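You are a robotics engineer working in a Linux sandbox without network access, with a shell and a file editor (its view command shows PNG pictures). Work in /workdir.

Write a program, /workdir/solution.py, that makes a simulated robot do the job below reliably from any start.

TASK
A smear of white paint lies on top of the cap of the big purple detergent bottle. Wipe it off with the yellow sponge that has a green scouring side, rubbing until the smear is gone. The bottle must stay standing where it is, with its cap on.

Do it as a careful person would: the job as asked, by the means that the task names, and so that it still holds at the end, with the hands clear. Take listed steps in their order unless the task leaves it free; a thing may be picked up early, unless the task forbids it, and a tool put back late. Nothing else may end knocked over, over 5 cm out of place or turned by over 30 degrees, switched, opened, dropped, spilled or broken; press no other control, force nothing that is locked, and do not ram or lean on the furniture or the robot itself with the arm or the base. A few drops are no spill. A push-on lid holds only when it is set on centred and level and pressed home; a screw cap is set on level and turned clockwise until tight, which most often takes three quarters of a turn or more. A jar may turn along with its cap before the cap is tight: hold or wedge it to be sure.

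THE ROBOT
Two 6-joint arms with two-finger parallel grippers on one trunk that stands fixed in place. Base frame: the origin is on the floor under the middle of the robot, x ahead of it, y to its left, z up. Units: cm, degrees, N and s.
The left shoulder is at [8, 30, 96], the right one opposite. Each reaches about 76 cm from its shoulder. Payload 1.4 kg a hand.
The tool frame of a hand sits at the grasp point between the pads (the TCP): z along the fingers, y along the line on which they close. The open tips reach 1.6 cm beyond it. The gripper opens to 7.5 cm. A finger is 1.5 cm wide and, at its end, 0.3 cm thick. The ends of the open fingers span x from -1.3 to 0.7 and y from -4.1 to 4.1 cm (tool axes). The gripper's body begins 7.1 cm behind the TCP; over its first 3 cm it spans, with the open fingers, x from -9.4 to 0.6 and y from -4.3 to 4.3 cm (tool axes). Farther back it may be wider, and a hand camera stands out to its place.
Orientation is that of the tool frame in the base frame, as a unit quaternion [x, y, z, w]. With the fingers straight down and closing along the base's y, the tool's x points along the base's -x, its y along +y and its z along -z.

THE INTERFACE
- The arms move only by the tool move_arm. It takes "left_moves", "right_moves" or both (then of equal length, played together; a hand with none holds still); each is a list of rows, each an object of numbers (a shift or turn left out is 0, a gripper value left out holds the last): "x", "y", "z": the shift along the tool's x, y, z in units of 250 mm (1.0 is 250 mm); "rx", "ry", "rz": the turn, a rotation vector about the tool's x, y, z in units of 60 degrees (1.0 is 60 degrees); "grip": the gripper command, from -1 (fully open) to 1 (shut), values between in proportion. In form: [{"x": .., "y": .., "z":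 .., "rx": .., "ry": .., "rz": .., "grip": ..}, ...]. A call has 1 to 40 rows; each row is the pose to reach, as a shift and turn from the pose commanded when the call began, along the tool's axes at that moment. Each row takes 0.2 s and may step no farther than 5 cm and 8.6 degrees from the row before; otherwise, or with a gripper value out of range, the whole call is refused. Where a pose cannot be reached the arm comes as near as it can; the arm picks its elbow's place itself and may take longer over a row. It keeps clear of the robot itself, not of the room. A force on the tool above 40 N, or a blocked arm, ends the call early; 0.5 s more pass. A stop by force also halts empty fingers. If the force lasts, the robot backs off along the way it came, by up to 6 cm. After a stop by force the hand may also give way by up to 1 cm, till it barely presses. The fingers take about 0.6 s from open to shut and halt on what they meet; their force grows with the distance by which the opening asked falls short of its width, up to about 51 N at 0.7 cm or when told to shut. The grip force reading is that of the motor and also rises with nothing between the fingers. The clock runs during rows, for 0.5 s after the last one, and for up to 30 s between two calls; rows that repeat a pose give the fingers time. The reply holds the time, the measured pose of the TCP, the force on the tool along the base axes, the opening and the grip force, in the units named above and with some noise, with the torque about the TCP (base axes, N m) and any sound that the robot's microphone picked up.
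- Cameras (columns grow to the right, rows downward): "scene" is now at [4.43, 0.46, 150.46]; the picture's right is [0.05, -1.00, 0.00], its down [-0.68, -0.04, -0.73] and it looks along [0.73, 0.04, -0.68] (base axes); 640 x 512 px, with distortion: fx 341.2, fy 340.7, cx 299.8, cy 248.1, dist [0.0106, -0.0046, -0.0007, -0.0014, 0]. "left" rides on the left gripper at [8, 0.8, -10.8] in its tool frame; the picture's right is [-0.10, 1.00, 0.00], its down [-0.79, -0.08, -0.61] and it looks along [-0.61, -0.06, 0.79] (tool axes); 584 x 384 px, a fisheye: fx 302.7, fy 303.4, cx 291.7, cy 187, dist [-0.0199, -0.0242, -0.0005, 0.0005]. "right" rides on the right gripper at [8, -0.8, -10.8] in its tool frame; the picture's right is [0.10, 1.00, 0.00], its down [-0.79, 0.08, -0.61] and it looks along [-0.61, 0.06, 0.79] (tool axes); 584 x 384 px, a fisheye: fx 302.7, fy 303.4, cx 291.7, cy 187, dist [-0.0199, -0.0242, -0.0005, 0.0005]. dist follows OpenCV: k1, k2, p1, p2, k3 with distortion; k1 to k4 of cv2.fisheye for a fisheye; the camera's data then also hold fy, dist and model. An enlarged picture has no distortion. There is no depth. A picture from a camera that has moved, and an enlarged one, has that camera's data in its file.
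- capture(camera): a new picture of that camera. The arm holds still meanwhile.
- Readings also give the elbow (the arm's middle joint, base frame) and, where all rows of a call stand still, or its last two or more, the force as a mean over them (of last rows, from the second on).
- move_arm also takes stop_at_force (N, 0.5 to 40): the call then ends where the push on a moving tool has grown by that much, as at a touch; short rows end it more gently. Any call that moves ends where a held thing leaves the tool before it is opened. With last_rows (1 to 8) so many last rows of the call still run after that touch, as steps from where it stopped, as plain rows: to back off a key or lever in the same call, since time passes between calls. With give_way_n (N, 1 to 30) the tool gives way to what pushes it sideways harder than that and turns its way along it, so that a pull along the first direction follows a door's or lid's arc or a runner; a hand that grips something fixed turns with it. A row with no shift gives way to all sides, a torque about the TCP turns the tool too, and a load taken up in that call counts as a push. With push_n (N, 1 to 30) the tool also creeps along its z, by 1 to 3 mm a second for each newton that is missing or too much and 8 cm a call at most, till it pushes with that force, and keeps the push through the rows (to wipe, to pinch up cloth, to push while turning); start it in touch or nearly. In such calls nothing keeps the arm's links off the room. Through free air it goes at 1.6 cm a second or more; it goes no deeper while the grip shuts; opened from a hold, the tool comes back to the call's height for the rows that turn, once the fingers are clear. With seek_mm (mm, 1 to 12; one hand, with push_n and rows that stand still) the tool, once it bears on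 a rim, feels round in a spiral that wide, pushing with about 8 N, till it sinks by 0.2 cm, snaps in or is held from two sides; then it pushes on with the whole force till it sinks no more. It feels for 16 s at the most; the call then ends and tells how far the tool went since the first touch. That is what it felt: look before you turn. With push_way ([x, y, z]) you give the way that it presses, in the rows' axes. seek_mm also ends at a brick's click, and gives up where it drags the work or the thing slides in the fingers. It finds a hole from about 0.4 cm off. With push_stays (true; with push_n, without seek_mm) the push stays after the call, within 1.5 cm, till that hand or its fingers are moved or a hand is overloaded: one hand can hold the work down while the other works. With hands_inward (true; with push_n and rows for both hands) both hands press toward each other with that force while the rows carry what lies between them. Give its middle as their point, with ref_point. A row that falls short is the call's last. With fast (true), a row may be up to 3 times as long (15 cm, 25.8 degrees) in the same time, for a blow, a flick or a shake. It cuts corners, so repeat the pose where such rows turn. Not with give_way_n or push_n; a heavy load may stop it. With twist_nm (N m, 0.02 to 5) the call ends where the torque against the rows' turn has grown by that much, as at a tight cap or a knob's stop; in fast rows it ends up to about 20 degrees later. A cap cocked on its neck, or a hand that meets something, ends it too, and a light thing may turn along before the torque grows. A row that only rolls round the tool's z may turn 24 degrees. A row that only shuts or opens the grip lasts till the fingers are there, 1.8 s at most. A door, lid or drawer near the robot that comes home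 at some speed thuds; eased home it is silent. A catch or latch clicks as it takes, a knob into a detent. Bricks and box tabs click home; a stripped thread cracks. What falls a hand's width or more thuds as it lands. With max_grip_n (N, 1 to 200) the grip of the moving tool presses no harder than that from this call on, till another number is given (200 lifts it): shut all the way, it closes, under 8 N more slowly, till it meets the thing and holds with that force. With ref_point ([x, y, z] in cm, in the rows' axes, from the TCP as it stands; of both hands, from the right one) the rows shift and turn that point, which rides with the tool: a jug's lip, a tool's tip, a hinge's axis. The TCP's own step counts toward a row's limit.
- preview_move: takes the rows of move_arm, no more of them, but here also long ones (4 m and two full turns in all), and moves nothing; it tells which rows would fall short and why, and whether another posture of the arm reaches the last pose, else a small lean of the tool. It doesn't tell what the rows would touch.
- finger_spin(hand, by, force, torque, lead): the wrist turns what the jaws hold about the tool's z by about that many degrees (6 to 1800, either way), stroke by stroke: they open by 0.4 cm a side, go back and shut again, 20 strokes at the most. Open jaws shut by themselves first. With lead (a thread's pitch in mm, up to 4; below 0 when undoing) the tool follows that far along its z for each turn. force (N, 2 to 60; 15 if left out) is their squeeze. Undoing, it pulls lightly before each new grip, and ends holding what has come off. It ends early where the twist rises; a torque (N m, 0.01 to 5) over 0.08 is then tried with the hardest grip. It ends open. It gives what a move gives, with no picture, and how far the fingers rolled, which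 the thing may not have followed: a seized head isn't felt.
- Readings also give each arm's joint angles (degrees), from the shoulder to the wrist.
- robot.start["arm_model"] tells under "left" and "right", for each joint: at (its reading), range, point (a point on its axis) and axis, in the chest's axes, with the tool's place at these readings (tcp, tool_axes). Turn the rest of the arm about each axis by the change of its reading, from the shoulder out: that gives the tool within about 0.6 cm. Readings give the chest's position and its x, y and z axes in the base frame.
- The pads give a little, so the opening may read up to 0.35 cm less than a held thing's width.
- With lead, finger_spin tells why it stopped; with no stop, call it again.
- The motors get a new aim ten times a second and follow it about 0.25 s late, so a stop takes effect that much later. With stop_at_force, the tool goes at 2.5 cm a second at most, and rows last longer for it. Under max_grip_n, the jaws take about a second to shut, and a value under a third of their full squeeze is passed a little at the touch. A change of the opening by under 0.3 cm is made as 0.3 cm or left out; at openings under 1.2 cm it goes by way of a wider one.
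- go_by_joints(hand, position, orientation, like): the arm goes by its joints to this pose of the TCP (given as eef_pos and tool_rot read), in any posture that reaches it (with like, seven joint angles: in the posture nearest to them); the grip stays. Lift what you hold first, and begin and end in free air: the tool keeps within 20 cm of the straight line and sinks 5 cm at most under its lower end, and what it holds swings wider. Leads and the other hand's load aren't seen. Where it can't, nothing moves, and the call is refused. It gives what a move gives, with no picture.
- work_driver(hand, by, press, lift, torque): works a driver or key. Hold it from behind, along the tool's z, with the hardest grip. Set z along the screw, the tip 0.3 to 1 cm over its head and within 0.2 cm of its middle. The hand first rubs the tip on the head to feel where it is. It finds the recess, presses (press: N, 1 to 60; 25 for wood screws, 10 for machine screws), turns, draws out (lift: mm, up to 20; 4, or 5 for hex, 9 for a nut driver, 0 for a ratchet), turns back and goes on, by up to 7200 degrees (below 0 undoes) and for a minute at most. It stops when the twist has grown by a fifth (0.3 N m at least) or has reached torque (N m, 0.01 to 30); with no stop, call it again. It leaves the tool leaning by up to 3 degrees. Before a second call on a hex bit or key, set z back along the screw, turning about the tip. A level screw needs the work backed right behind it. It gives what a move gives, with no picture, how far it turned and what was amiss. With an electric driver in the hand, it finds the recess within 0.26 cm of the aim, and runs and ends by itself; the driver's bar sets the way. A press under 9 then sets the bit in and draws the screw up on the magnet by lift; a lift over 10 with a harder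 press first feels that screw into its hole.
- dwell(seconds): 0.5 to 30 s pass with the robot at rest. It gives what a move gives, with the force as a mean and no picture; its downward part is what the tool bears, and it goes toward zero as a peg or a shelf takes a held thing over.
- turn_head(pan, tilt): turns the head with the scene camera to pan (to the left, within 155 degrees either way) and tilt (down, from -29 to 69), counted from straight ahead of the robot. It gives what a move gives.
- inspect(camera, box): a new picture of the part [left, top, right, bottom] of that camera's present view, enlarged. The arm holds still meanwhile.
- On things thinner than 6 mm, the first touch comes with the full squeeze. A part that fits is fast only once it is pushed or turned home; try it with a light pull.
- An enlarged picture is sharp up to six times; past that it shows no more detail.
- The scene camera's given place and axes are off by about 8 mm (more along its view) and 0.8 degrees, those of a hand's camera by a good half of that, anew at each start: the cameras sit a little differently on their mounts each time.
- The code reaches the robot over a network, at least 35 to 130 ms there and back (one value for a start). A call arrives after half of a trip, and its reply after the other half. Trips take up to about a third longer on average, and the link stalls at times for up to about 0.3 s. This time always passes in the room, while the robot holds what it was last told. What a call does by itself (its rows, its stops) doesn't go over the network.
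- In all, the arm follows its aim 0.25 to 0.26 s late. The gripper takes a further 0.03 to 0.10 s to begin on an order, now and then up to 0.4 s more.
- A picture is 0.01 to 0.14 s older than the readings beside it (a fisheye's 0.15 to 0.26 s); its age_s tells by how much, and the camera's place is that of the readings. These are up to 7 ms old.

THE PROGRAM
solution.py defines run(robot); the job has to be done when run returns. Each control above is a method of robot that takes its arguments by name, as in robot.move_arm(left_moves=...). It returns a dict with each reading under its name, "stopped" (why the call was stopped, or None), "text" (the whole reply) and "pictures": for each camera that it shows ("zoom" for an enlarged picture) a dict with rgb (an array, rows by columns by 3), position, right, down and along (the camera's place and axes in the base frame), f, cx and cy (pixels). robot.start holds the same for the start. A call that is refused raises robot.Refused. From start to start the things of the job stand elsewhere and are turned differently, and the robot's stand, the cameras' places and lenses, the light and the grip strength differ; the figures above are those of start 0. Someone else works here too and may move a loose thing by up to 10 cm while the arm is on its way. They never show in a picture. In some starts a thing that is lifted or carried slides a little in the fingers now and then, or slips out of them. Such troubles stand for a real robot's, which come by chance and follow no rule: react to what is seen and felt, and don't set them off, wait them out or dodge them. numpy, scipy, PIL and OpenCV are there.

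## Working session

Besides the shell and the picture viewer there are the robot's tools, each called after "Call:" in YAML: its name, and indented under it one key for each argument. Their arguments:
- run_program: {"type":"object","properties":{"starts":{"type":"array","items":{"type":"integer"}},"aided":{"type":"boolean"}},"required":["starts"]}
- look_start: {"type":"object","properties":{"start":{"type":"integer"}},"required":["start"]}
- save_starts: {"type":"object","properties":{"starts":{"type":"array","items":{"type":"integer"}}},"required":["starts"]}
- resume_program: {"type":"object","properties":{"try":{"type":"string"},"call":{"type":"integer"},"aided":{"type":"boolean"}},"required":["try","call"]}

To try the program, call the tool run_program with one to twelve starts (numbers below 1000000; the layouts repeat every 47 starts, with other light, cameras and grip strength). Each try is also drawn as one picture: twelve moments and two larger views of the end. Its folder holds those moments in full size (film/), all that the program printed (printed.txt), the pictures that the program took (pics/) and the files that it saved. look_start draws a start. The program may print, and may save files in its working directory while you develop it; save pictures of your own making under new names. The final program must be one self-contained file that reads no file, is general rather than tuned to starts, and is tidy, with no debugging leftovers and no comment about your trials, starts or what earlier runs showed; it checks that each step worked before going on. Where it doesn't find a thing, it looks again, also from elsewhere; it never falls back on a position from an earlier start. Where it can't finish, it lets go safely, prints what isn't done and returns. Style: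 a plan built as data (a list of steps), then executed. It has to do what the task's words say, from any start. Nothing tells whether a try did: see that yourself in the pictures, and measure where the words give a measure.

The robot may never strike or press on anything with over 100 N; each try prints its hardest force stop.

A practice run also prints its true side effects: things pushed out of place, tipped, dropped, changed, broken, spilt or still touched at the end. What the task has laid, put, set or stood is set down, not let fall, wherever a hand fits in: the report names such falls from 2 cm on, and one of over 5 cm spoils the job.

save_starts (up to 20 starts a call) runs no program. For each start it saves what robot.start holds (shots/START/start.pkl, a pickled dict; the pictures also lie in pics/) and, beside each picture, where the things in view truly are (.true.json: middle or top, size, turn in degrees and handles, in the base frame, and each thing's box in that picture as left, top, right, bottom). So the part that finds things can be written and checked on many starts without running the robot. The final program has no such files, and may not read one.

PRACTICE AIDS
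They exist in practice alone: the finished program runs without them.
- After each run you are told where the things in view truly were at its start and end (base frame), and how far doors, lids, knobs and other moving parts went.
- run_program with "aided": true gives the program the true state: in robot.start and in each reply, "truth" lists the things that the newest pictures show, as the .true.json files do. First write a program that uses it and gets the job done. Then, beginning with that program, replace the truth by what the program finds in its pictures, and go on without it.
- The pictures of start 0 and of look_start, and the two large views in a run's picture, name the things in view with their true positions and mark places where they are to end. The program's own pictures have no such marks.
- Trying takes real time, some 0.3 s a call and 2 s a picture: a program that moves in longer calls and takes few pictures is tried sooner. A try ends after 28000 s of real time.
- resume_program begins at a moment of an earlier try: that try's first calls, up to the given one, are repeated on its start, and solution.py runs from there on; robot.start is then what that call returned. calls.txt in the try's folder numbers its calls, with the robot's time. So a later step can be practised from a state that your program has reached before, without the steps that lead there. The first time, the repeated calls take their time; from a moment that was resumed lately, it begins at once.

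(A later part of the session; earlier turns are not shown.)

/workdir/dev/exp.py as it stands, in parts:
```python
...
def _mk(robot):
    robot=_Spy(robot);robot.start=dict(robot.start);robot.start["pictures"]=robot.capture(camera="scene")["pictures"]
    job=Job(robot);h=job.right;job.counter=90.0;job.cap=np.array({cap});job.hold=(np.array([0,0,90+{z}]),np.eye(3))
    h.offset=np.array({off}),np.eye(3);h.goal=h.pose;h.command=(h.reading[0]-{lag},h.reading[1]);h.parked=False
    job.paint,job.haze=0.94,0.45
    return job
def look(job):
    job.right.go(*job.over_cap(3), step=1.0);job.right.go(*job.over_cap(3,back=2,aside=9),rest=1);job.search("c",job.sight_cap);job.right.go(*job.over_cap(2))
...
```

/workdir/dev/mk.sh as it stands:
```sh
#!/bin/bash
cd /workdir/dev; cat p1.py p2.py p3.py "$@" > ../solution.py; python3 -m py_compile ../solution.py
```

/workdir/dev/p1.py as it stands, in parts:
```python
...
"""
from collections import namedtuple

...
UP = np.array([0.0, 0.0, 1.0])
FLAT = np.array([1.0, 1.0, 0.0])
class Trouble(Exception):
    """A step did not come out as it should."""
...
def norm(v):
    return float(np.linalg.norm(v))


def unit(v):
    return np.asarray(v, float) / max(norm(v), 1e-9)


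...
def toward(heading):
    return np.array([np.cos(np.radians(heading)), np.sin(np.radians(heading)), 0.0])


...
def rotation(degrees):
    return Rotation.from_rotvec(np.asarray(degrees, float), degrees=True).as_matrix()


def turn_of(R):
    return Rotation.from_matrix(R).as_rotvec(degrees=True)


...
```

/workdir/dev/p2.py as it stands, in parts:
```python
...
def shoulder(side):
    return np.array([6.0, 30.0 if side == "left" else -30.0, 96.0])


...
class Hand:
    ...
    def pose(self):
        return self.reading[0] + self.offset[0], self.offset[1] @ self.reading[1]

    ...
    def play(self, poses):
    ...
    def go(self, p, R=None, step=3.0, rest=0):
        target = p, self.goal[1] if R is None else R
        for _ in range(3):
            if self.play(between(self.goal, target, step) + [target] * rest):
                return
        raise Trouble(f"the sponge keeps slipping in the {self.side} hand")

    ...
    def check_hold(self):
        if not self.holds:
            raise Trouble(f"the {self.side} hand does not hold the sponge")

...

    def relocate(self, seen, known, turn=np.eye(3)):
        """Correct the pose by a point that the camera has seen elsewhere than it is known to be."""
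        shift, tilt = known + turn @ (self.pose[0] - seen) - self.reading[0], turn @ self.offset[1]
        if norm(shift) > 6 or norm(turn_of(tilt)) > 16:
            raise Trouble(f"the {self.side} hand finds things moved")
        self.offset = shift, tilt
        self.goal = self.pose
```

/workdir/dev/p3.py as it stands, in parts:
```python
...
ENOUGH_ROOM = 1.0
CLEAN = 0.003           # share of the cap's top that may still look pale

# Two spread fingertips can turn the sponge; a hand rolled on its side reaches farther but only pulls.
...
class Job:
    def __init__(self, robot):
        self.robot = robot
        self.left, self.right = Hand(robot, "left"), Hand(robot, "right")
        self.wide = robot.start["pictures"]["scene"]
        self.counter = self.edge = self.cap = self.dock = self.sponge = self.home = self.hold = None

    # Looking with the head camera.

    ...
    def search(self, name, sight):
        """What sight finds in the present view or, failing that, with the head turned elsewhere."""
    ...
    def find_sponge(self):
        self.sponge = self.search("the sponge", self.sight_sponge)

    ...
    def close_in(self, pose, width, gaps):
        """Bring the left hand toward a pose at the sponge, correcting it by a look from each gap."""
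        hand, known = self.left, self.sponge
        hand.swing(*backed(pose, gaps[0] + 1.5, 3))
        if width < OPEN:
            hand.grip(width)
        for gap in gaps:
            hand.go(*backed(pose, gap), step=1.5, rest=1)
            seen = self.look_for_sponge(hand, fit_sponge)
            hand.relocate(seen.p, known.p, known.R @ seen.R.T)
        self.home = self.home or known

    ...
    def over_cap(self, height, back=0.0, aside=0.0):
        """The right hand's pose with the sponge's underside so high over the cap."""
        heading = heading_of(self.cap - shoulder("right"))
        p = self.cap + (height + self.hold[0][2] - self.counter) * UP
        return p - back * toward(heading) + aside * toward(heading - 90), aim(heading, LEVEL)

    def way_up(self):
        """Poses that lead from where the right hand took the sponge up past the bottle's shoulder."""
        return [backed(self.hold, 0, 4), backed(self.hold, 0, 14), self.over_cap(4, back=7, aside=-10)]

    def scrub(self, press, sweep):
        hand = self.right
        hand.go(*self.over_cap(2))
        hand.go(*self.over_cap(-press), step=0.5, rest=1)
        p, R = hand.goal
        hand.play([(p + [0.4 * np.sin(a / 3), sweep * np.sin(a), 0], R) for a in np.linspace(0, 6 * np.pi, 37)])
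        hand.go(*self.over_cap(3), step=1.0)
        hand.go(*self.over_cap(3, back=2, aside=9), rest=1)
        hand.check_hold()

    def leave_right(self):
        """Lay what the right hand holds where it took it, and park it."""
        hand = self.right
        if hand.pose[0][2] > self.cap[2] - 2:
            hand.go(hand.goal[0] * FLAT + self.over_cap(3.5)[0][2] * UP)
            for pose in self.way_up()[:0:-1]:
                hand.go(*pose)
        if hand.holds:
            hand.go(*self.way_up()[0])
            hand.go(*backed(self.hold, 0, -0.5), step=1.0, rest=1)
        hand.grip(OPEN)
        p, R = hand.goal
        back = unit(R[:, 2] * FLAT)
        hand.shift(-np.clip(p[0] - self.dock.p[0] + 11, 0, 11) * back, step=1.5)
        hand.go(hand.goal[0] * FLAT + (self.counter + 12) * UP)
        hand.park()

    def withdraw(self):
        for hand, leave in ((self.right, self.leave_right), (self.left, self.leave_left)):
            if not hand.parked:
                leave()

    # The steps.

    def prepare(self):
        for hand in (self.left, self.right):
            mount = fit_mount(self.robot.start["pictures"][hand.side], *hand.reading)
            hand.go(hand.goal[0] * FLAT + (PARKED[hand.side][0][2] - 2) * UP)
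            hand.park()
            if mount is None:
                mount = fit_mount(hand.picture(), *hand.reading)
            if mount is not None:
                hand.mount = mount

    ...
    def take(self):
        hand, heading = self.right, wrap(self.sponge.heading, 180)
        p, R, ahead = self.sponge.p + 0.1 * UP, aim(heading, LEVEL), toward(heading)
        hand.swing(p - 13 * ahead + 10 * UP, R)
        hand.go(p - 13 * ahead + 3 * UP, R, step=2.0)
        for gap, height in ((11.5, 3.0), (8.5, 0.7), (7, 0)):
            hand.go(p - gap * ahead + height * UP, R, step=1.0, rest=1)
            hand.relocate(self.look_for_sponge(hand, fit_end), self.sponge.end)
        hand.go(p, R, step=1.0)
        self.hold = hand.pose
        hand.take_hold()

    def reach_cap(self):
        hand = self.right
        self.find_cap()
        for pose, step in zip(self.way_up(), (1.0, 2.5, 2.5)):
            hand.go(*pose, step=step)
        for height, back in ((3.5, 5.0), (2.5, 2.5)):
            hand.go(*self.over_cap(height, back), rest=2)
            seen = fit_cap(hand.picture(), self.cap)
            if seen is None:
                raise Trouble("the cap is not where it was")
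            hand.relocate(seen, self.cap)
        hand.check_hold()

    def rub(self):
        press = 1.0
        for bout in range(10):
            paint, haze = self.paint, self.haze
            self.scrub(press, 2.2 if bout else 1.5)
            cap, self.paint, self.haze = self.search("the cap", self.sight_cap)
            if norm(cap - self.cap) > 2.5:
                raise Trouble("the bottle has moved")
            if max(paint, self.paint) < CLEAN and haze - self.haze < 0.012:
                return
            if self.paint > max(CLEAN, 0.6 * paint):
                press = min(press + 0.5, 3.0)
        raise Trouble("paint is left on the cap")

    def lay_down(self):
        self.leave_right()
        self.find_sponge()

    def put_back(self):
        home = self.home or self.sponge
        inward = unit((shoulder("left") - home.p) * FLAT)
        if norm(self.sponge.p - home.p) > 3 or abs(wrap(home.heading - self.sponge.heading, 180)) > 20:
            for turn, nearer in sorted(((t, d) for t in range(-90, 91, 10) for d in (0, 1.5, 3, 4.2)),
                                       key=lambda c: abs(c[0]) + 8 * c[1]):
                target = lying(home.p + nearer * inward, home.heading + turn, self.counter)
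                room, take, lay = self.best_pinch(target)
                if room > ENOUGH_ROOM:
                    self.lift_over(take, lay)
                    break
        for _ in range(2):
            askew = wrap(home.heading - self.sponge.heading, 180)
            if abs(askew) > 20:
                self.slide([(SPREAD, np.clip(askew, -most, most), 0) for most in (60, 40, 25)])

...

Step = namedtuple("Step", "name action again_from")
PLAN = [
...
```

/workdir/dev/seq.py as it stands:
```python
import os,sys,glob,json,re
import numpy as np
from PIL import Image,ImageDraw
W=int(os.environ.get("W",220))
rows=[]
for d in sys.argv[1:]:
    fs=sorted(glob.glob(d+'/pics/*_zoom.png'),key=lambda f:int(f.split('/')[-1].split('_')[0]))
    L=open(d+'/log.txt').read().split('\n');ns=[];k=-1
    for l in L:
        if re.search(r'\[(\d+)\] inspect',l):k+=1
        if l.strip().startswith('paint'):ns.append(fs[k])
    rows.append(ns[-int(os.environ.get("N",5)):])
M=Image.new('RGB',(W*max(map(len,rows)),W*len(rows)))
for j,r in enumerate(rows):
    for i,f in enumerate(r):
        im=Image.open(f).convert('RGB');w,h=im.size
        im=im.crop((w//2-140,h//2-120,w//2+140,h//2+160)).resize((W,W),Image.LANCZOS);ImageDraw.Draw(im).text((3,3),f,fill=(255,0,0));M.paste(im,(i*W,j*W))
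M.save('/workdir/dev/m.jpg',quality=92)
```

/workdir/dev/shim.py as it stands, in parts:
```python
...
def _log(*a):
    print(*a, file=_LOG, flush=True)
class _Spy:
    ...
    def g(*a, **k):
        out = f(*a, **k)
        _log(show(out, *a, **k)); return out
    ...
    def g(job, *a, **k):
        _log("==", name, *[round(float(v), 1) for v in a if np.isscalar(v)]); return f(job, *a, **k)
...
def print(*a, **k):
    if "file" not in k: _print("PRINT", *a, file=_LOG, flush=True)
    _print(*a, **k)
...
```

View /workdir/dev/m.jpg

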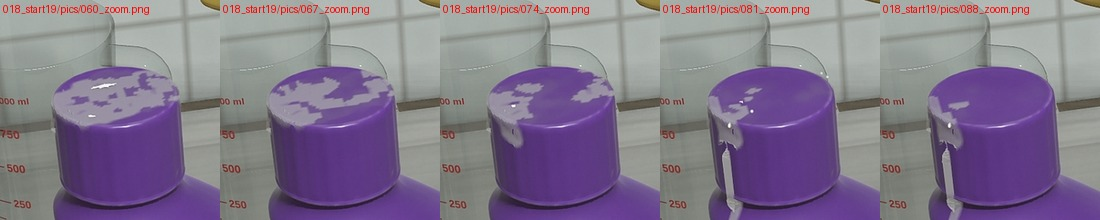

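```bash
cd /workdir/dev; cat > e2.py <<'E'
def run(robot):
    job=_mk(robot);h=job.right
    h.go(*job.over_cap(1.2),rest=1)
    r=robot.capture(camera="scene")
    _log("TRUTH",[x for x in r["truth"] if x["name"] in("sponge","lid")])
    p,R=job.over_cap(0)
    for h0,h1,rad in ((1.0,0.2,1.0),(0.5,-0.3,1.2),(0,-0.8,1.6)):
        h.go(*job.over_cap(h0),step=0.5)
        h.play([(p+[rad*np.sin(a),rad*np.cos(a),h0+(h1-h0)*k/39],R) for k,a in enumerate(np.linspace(0,10*np.pi,40))])
        r=robot.capture(camera="scene")
        _log("TRUTH",[x for x in r["truth"] if x["name"] in("sponge",)])
        look(job)
    for _ in range(2):
        h.go(*job.over_cap(-1),step=0.5)
        h.play([(p+[2*np.sin(a),2.5*np.cos(a),-1],R) for k,a in enumerate(np.linspace(0,6*np.pi,40))])
        look(job)
E
python3 exp.py 017_start19 e2.py
```

```text
017_start19 call 44
```

Call:
resume_program:
  try: "017_start19"
  call: 44
  aided: true

```text
start 19: the program ran to its end; ended at 115 s after 41 calls; force stops 0; side effects: sponge is still touched; picture: runs/019_start19/film.png
truly, at the start (base frame, cm): sponge middle [63.9, 6.2, 91.6]; canvas patch middle [66.7, -32.7, 90.1], its own corners [[74.5, -41.0, 90.7], [75.0, -25.4, 90.1], [59.3, -24.7, 90.2], [58.8, -40.4, 90.1]], 100% lying open; laundry detergent middle [65.0, -10.0, 104.1], turned 90.0 degrees; acrylic paints drawer middle [68.9, -55.5, 70.3], slid to 0.0 (shut 0.0, open 35.0); lid middle [65.0, -10.0, 116.6], turned 90.0 degrees
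truly, at the end (base frame, cm): sponge middle [65.2, -10.5, 121.5]; lid middle [65.0, -10.0, 116.6], turned 90.0 degrees; laundry detergent middle [65.0, -10.0, 104.1], turned 90.0 degrees; mixing dish middle [81.0, 2.0, 91.0], turned 90.0 degrees; teaspoon middle [85.0, -18.0, 90.7], turned 90.0 degrees; canvas patch middle [66.7, -32.7, 90.1], its own corners [[74.5, -41.0, 90.7], [75.0, -25.4, 90.1], [59.3, -24.7, 90.2], [58.8, -40.4, 90.1]], 100% lying open; measuring jug middle [101.0, -10.0, 97.2], turned -120.0 degrees
truly, parts that move: acrylic paints drawer slides from 0 (shut) to 350 (open) mm: 0 at the start, 0 to 0 on the way, 0 at the end; small spray bottle trigger turns from 0 (shut) to 20 (open) degrees: -0 at the start, -0 to -0 on the way, -0 at the end
```

```bash
cd /workdir/runs; python3 ../dev/seq.py 019_start19; grep -E 'paint|TRUTH' 019_start19/log.txt | cut -c1-600
```

```text
TRUTH [{'name': 'sponge', 'centre': [65.0, -10.1, 121.6], 'corners': [[59.8, -8.9, 120.6], [61.8, -14.4, 120.4], [70.1, -11.5, 122.8], [68.0, -5.8, 120.3]], 'top_z': 123.3}, {'name': 'lid', 'centre': [65.0, -10.0, 116.6], 'size': [5.8, 5.8, 4.0], 'yaw': 90.0, 'tilt': 0, 'foot_top_z': [114.6, 118.6]}]
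TRUTH [{'name': 'sponge', 'centre': [65.2, -9.5, 120.8], 'corners': [[60.0, -8.3, 119.8], [61.9, -13.7, 119.6], [70.2, -11.0, 122.0], [68.2, -5.2, 119.6]], 'top_z': 122.5}]
     paint 0.6237 haze 0.149
TRUTH [{'name': 'sponge', 'centre': [65.1, -9.3, 120.4], 'corners': [[59.9, -8.1, 119.3], [61.8, -13.5, 119.1], [70.2, -10.7, 121.6], [68.1, -5.0, 119.1]], 'top_z': 122.1}]
     paint 0.0228 haze 0.064
TRUTH [{'name': 'sponge', 'centre': [65.1, -9.1, 120.4], 'corners': [[60.0, -7.9, 119.2], [61.8, -13.3, 119.1], [70.2, -10.6, 121.6], [68.2, -4.8, 119.2]], 'top_z': 122.0}]
     paint 0.0000 haze 0.050
     paint 0.0000 haze 0.049
     paint 0.0000 haze 0.049
```

View /workdir/dev/m.jpg

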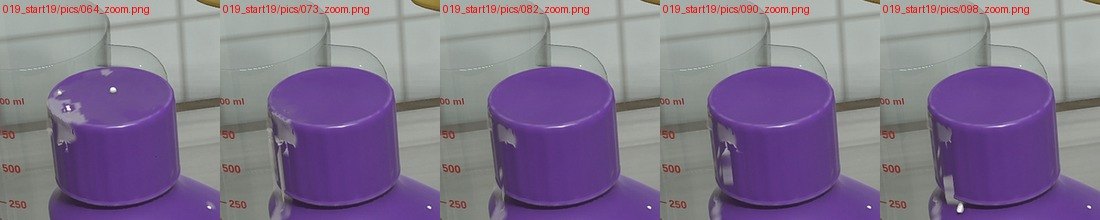

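```bash
cd /workdir/dev; ls ../runs | tail -4; cat > e3.py <<'E'
def tilted(job,height,lean,side,shift=(0,0)):
    """sponge's underside through cap+height at the cap's middle, low side toward heading `side`"""
    p,R=job.over_cap(height)
    T=rotation(lean*toward(side+90))
    c=job.cap+height*UP
    return c+T@(p+[*shift,0]-c),T@R
def run(robot):
    job=_mk(robot);h=job.right
    h.go(*tilted(job,1.5,7,140),rest=1)
    h.go(*tilted(job,0.1,7,140),step=0.3,rest=3)
    r=robot.capture(camera="scene");_log("TRUTH",[x for x in r["truth"] if x["name"] in("sponge",)])
    look(job)
    for lean,ht,rad in ((5,-0.2,0.8),(3,-0.6,1.2),(3,-1,2)):
        h.go(*tilted(job,ht+0.6,lean,140),step=0.5)
        h.play([tilted(job,ht,lean,140,(rad*np.sin(a),rad*np.cos(a))) for a in np.linspace(0,8*np.pi,40)])
        r=robot.capture(camera="scene");_log("TRUTH",[x for x in r["truth"] if x["name"] in("sponge",)])
        look(job)
E
python3 exp.py 017_start19 e3.py
```

```text
017_start57
017_start8
018_start19
019_start19
017_start19 call 44
```

Call:
resume_program:
  try: "017_start19"
  call: 44
  aided: true

```text
start 19: the program ran to its end; ended at 92 s after 33 calls; force stops 0; side effects: sponge is still touched; picture: runs/020_start19/film.png
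truly, at the start (base frame, cm): sponge middle [63.9, 6.2, 91.6]; canvas patch middle [66.7, -32.7, 90.1], its own corners [[74.5, -41.0, 90.7], [75.0, -25.4, 90.1], [59.3, -24.7, 90.2], [58.8, -40.4, 90.1]], 100% lying open; laundry detergent middle [65.0, -10.0, 104.1], turned 90.0 degrees; acrylic paints drawer middle [68.9, -55.5, 70.3], slid to 0.0 (shut 0.0, open 35.0); lid middle [65.0, -10.0, 116.6], turned 90.0 degrees
truly, at the end (base frame, cm): sponge middle [65.0, -10.4, 122.2]; lid middle [65.1, -10.0, 116.6], turned 90.0 degrees; laundry detergent middle [65.1, -10.0, 104.1], turned 90.0 degrees; mixing dish middle [81.0, 2.0, 91.0], turned 90.0 degrees; teaspoon middle [85.0, -18.0, 90.7], turned 90.0 degrees; canvas patch middle [66.7, -32.7, 90.1], its own corners [[74.5, -41.0, 90.7], [75.0, -25.4, 90.1], [59.3, -24.7, 90.2], [58.8, -40.4, 90.1]], 100% lying open; measuring jug middle [101.0, -10.0, 97.2], turned -120.0 degrees
truly, parts that move: acrylic paints drawer slides from 0 (shut) to 350 (open) mm: 0 at the start, 0 to 0 on the way, 0 at the end
```

```bash
cd /workdir/runs; d=$(ls | tail -1); python3 ../dev/seq.py $d; grep -E 'paint|TRUTH|Trace|Err' $d/log.txt | cut -c1-300
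```

```text
TRUTH [{'name': 'sponge', 'centre': [65.4, -10.2, 120.4], 'corners': [[60.2, -9.2, 121.4], [62.2, -14.5, 119.2], [70.5, -11.7, 119.6], [68.4, -5.9, 121.7]], 'top_z': 122.3}]
     paint 0.9306 haze 0.417
TRUTH [{'name': 'sponge', 'centre': [65.1, -9.7, 120.5], 'corners': [[60.0, -8.6, 119.0], [61.9, -14.0, 119.2], [70.2, -11.2, 119.5], [68.2, -5.4, 119.2]], 'top_z': 122.3}]
     paint 0.0426 haze 0.106
TRUTH [{'name': 'sponge', 'centre': [65.1, -9.4, 120.4], 'corners': [[60.0, -8.2, 119.1], [61.9, -13.6, 119.1], [70.2, -10.9, 119.2], [68.2, -5.1, 119.1]], 'top_z': 122.0}]
     paint 0.0000 haze 0.055
TRUTH [{'name': 'sponge', 'centre': [65.2, -8.8, 120.4], 'corners': [[60.1, -7.6, 119.0], [62.0, -13.0, 119.0], [70.3, -10.3, 119.2], [68.4, -4.5, 119.2]], 'top_z': 122.1}]
     paint 0.0000 haze 0.049
```

View /workdir/dev/m.jpg

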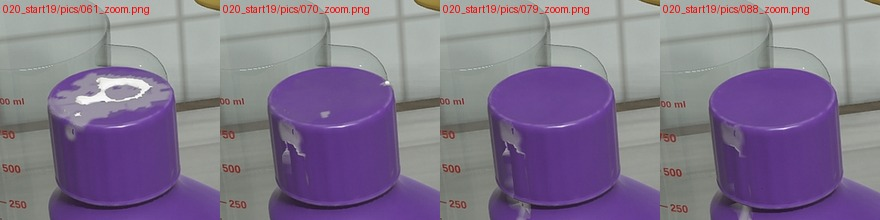

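```bash
cd /workdir/dev; cat > e4.py <<'E'
def run(robot):
    job=_mk(robot);h=job.right
    h.go(*job.over_cap(2));h.go(*job.over_cap(1.0),step=0.2)
    h.go(*job.over_cap(-0.6),step=0.008)
    look(job)
    p,R=job.over_cap(0)
    for ht,rad in ((-0.8,0.6),(-1,1.5),(-1,2.2)):
        h.go(*job.over_cap(ht),step=0.3)
        h.play([(p+[rad*np.sin(a),rad*np.cos(a),ht],R) for a in np.linspace(0,8*np.pi,40)])
        look(job)
E
python3 exp.py 017_start19 e4.py
```

```text
017_start19 call 44
```

Call:
resume_program:
  try: "017_start19"
  call: 44
  aided: true

```text
start 19: the program ran to its end; ended at 137 s after 34 calls; force stops 0; side effects: sponge is still touched; picture: runs/021_start19/film.png
truly, at the start (base frame, cm): sponge middle [63.9, 6.2, 91.6]; canvas patch middle [66.7, -32.7, 90.1], its own corners [[74.5, -41.0, 90.7], [75.0, -25.4, 90.1], [59.3, -24.7, 90.2], [58.8, -40.4, 90.1]], 100% lying open; laundry detergent middle [65.0, -10.0, 104.1], turned 90.0 degrees; acrylic paints drawer middle [68.9, -55.5, 70.3], slid to 0.0 (shut 0.0, open 35.0); lid middle [65.0, -10.0, 116.6], turned 90.0 degrees
truly, at the end (base frame, cm): sponge middle [65.2, -10.4, 122.2]; lid middle [65.1, -10.0, 116.6], turned 90.0 degrees; laundry detergent middle [65.1, -10.0, 104.1], turned 90.0 degrees; mixing dish middle [81.0, 2.0, 91.0], turned 90.0 degrees; teaspoon middle [85.0, -18.0, 90.7], turned 90.0 degrees; canvas patch middle [66.7, -32.7, 90.1], its own corners [[74.5, -41.0, 90.7], [75.0, -25.4, 90.1], [59.3, -24.7, 90.2], [58.8, -40.4, 90.1]], 100% lying open; measuring jug middle [101.0, -10.0, 97.2], turned -120.0 degrees
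truly, parts that move: acrylic paints drawer slides from 0 (shut) to 350 (open) mm: 0 at the start, 0 to 0 on the way, 0 at the end
```

```bash
cd /workdir/runs; d=$(ls | tail -1); python3 ../dev/seq.py $d; head -12 $d/log.txt | cut -c1-120; grep -E 'paint|TRUTH|Trace|Err' $d/log.txt | cut -c1-300
```

```text
  [1] capture scene SPONGE [62.9, -10.7, 122.9] 19 top 124.7 LID [65.0, -10.0, 116.6]
  [2] t41 r play goal[ 64.3  -9.2 122.6] off[-0.  -0.1  0.1] rot[-0.2 -0.1  0.2] lag[-0.   0.  -0.4] w4.64 g8.9 room1.2
  [3] t42 r play goal[ 64.3  -9.2 121.6] off[ 0.4  0.1 -0.9] rot[-0.4  0.9  0.1] lag[ 0.4  0.2 -1.4] w4.64 g9.0 room1.9
  [8] t85 r play goal[ 64.3  -9.2 120. ] off[0.3 0.  0.5] rot[ 0.2 -1.2  0.1] lag[ 0.3  0.1 -0. ] w4.67 g9.4 room3.0
  [9] t86 r play goal[ 64.3  -9.2 123.6] off[ 0.  -0.2  0.1] rot[-0.1 -0.2  0.1] lag[-0.  -0.1 -0.4] w4.64 g8.9 room0.5
  [10] t88 r play goal[ 65.4 -18.3 123.6] off[ 0.6  0.  -1.3] rot[ 0.2  1.5 -0.2] lag[ 0.6  0.1 -1.8] w4.64 g8.9 room1.2
  [11] capture scene SPONGE [66.8, -19.2, 122.1] 18 top 123.9 LID [65.0, -10.0, 116.6]
  [12] inspect scene SPONGE [66.8, -19.2, 122.1] 18 top 123.9 LID [65.0, -10.0, 116.6]
     fit_cap [ 64.4  -9.2 118.6]
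     paint 0.8869 haze 0.385
  [13] t90 r play goal[ 64.3  -9.2 122.6] off[-0.  -0.1 -0.2] rot[-0.3  0.5  0.3] lag[-0.  -0.  -0.7] w4.64 g9.0 room1.2
  [14] t92 r play goal[ 64.3  -9.2 119.8] off[ 0.4 -0.1  0.7] rot[ 0.4 -1.6  0.2] lag[0.4 0.  0.2] w4.67 g8.9 room3.1
     paint 0.8869 haze 0.385
     paint 0.1854 haze 0.127
     paint 0.0000 haze 0.051
     paint 0.0000 haze 0.049
```

View /workdir/dev/m.jpg

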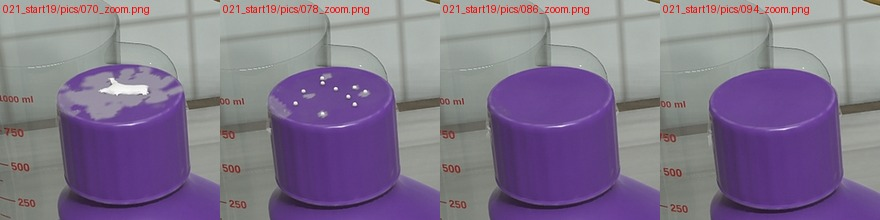

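```bash
cd /workdir/runs; python3 - <<'E'
import glob,re,numpy as np
from collections import defaultdict
S=defaultdict(list)
for d in sorted(glob.glob('01[4-7]_*')):
    try:L=open(d+'/log.txt').read().split('\n')
    except: continue
    side=None;k=0;kind=None
    for l in L:
        m=re.search(r'\] t\d+ ([lr]) swing',l)
        if m: k=0
        if '==== reach_cap' in l:k=0
        for n in('fit_sponge','fit_end','fit_cap'):
            if n in l:kind=n
        m=re.search(r'relocate by \[(.*?)\] offset\[(.*?)\] tilt\[(.*?)\]',l)
        if m:
            v=[np.array(g.split(),float) for g in m.groups()]
            S[kind,k].append([np.linalg.norm(v[0][:2]),abs(v[0][2]),np.linalg.norm(v[1][:2]),np.linalg.norm(v[2])]);k+=1
np.set_printoptions(precision=1,suppress=True)
for k,v in sorted(S.items()):print(k,len(v),'median',np.median(v,0),'max',np.max(v,0))
E
```

```text
('fit_cap', 0) 21 median [0.6 0.5 1.2 0. ] max [1.7 1.8 2.4 0. ]
('fit_cap', 1) 21 median [0.1 0.1 1.3 0. ] max [0.4 0.8 2.4 0. ]
('fit_end', 0) 22 median [1.  0.8 1.5 0. ] max [2.2 3.7 2.2 0. ]
('fit_end', 1) 22 median [0.2 0.1 1.7 0. ] max [0.5 0.3 2.2 0. ]
('fit_end', 2) 22 median [0.1 0.  1.6 0. ] max [0.2 0.2 2.1 0. ]
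('fit_sponge', 0) 81 median [0.5 0.2 1.2 3.5] max [ 2.6  2.4  2.4 11. ]
('fit_sponge', 1) 50 median [0.1 0.1 1.1 3.7] max [ 0.7  0.3  2.2 11.9]
('fit_sponge', 2) 5 median [0.1 0.  1.1 0. ] max [0.1 0.1 2.2 0. ]
```

```bash
cd /workdir/dev; cp p2.py p2_old.py; cp p3.py p3_old.py; python3 - <<'E'
import re
p=open('p2.py').read()
old=p[p.index("    def relocate("):]
new='''    def relocate(self, seen, known, most, turn=np.eye(3)):
        """Correct the pose by a point that the camera has seen elsewhere than it is known to be."""
        shift, tilt = known + turn @ (self.pose[0] - seen) - self.reading[0], turn @ self.offset[1]
        if norm((seen - known) * FLAT) > most or norm(shift) > 6 or norm(turn_of(tilt)) > 16:
            raise Trouble(f"the {self.side} hand finds things moved")
        self.offset = shift, tilt
        self.goal = self.pose

    def forget(self):
        self.offset = np.zeros(3), np.eye(3)
        self.goal = self.pose
'''
open('p2.py','w').write(p.replace(old,new))

p=open('p3.py').read()
def sub(a,b):
    global p
    assert p.count(a)==1,a
    p=p.replace(a,b)
sub('''CLEAN = 0.003           # share of the cap's top that may still look pale
''','''FIRST_LOOK, NEXT_LOOK = 4.0, 1.8    # a hand that finds a thing farther off than this finds it moved
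OVAL = np.array([1.3, 2.4, 0.0])    # the widest stroke is short across the bottle, which rocks that way
RIM_LEAN = 5.0
CLEAN = 0.003           # share of the cap's top that may still look pale
''')
sub('''self.home = self.hold = None
''','''self.home = self.hold = None
        self.paint = self.haze = 1.0
''')
sub('''            hand.relocate(seen.p, known.p, known.R @ seen.R.T)''','''            hand.relocate(seen.p, known.p, FIRST_LOOK if gap == gaps[0] else NEXT_LOOK, known.R @ seen.R.T)''')
sub('''        for gap, height in ((11.5, 3.0), (8.5, 0.7), (7, 0)):''','''        for gap, height, most in ((11.5, 3.0, FIRST_LOOK), (8.5, 0.7, NEXT_LOOK), (7, 0, NEXT_LOOK)):''')
sub('''fit_end), self.sponge.end)''','''fit_end), self.sponge.end, most)''')
sub('''        for height, back in ((3.5, 5.0), (2.5, 2.5)):''','''        for height, back, most in ((3.5, 5.0, FIRST_LOOK), (2.5, 2.5, NEXT_LOOK)):''')
sub('''hand.relocate(seen, self.cap)''','''hand.relocate(seen, self.cap, most)''')
sub('''self.over_cap(4, back=7, aside=-10)]''','''self.over_cap(4, back=5, aside=-10)]''')
a=p[p.index("    def scrub("):p.index("    def leave_right(")]
sub(a,'''    def stroke(self, press, size, angle):
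        """The pose at an angle round an oval on the cap, leaning the sponge onto the rim on that side."""
        p, R = self.over_cap(-press)
        lean = rotation(size * RIM_LEAN * toward(angle + 90))
        return self.cap + lean @ (p + size * OVAL * toward(angle) - self.cap), lean @ R

    def scrub(self, press, sizes):
        """Land gently, rub one clockwise oval for each size, and move aside to bare the cap."""
        hand = self.right
        hand.go(*self.over_cap(2))
        hand.go(*self.over_cap(-press), step=0.12)
        turns = np.arange(1, 10 * len(sizes) + 11) / 10
        widths = np.interp(turns, range(len(sizes) + 2), [0, *sizes, 0])
        hand.play([self.stroke(press, width, -360 * turn) for width, turn in zip(widths, turns)])
        hand.go(*self.over_cap(3), step=1.0)
        hand.go(*self.over_cap(3, back=2, aside=9), rest=1)
        hand.check_hold()

''')
a=p[p.index("    def withdraw("):p.index("    # The steps.")]
sub(a,'''    def withdraw(self):
        """After trouble, lay down what the hands hold and park them. False if an arm does not come clear."""
        for hand, leave in ((self.right, self.leave_right), (self.left, self.leave_left)):
            for _ in range(3):
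                try:
                    if not hand.parked and self.dock:
                        leave()
                    hand.forget()
                    break
                except (Trouble, self.robot.Refused) as trouble:
                    print(f"Could not draw the {hand.side} hand back: {trouble}")
            else:
                return False
        return True

''')
sub('''            self.scrub(press, 2.2 if bout else 1.5)''','''            self.scrub(press, (0.8, 1, 1) if bout else SMALL_OVALS_FIRST)''')
sub('''RIM_LEAN = 5.0
''','''SMALL_OVALS_FIRST = (0.25, 0.25, 0.3, 0.3, 0.4, 0.5, 0.6, 0.7, 0.8, 0.9, 1)   # wide ones would push wet paint off
RIM_LEAN = 5.0
''')
a=p[p.index('Step = namedtuple'):]
sub(a,'''Step = namedtuple("Step", "name action again_from anyway", defaults=[False])
PLAN = [
    Step("get the hands ready", Job.prepare, Job.prepare),
    Step("find the sponge, the cap and the counter's edge", Job.survey, Job.survey),
    Step("bring the sponge to the edge", Job.bring, Job.survey),
    Step("take the sponge flat", Job.take, Job.survey),
    Step("carry the sponge over the cap", Job.reach_cap, Job.survey),
    Step("rub the paint off", Job.rub, Job.survey),
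    Step("lay the sponge down", Job.lay_down, Job.lay_down),
    Step("put the sponge back in its place", Job.put_back, Job.put_back, anyway=True),
    Step("confirm that the cap is clean", Job.verify, Job.survey),
]
TRIES = 4


def run(robot):
    job = Job(robot)
    actions = [step.action for step in PLAN]
    failures, undone, index = Counter(), [], 0
    while index < len(PLAN):
        step = PLAN[index]
        index += 1
        if undone and not step.anyway:
            undone.append(step.name)
            continue
        try:
            step.action(job)
        except (Trouble, robot.Refused) as trouble:
            print(f"Could not {step.name}: {trouble}")
            failures[step.name] += 1
            if not job.withdraw():
                undone += [rest.name for rest in PLAN[index - 1:]]
                break
            if failures[step.name] < TRIES:
                index = actions.index(step.again_from)
            else:
                undone.append(step.name)
    print("Not done: " + "; ".join(undone) if undone else "Done: the cap is clean and the sponge is put back.")
''')
a=p[p.index('    def put_back('):p.index("        inward = unit((shoulder(\"left\") - home.p)")]
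sub(a,'''    def put_back(self):
        if self.home is None:
            return
        self.find_sponge()
        home = self.home
''')
sub('''        self.leave_right()
        self.find_sponge()

''','''        if not self.right.parked:
            self.leave_right()

''')
open('p3.py','w').write(p)
p=open('p1.py').read()
p=p.replace("from collections import namedtuple","from collections import Counter, namedtuple")
open('p1.py','w').write(p)
p=open('shim.py').read()
open('shim.py','w').write(p)
E
./mk.sh shim.py && echo ok
```

```text
ok
```

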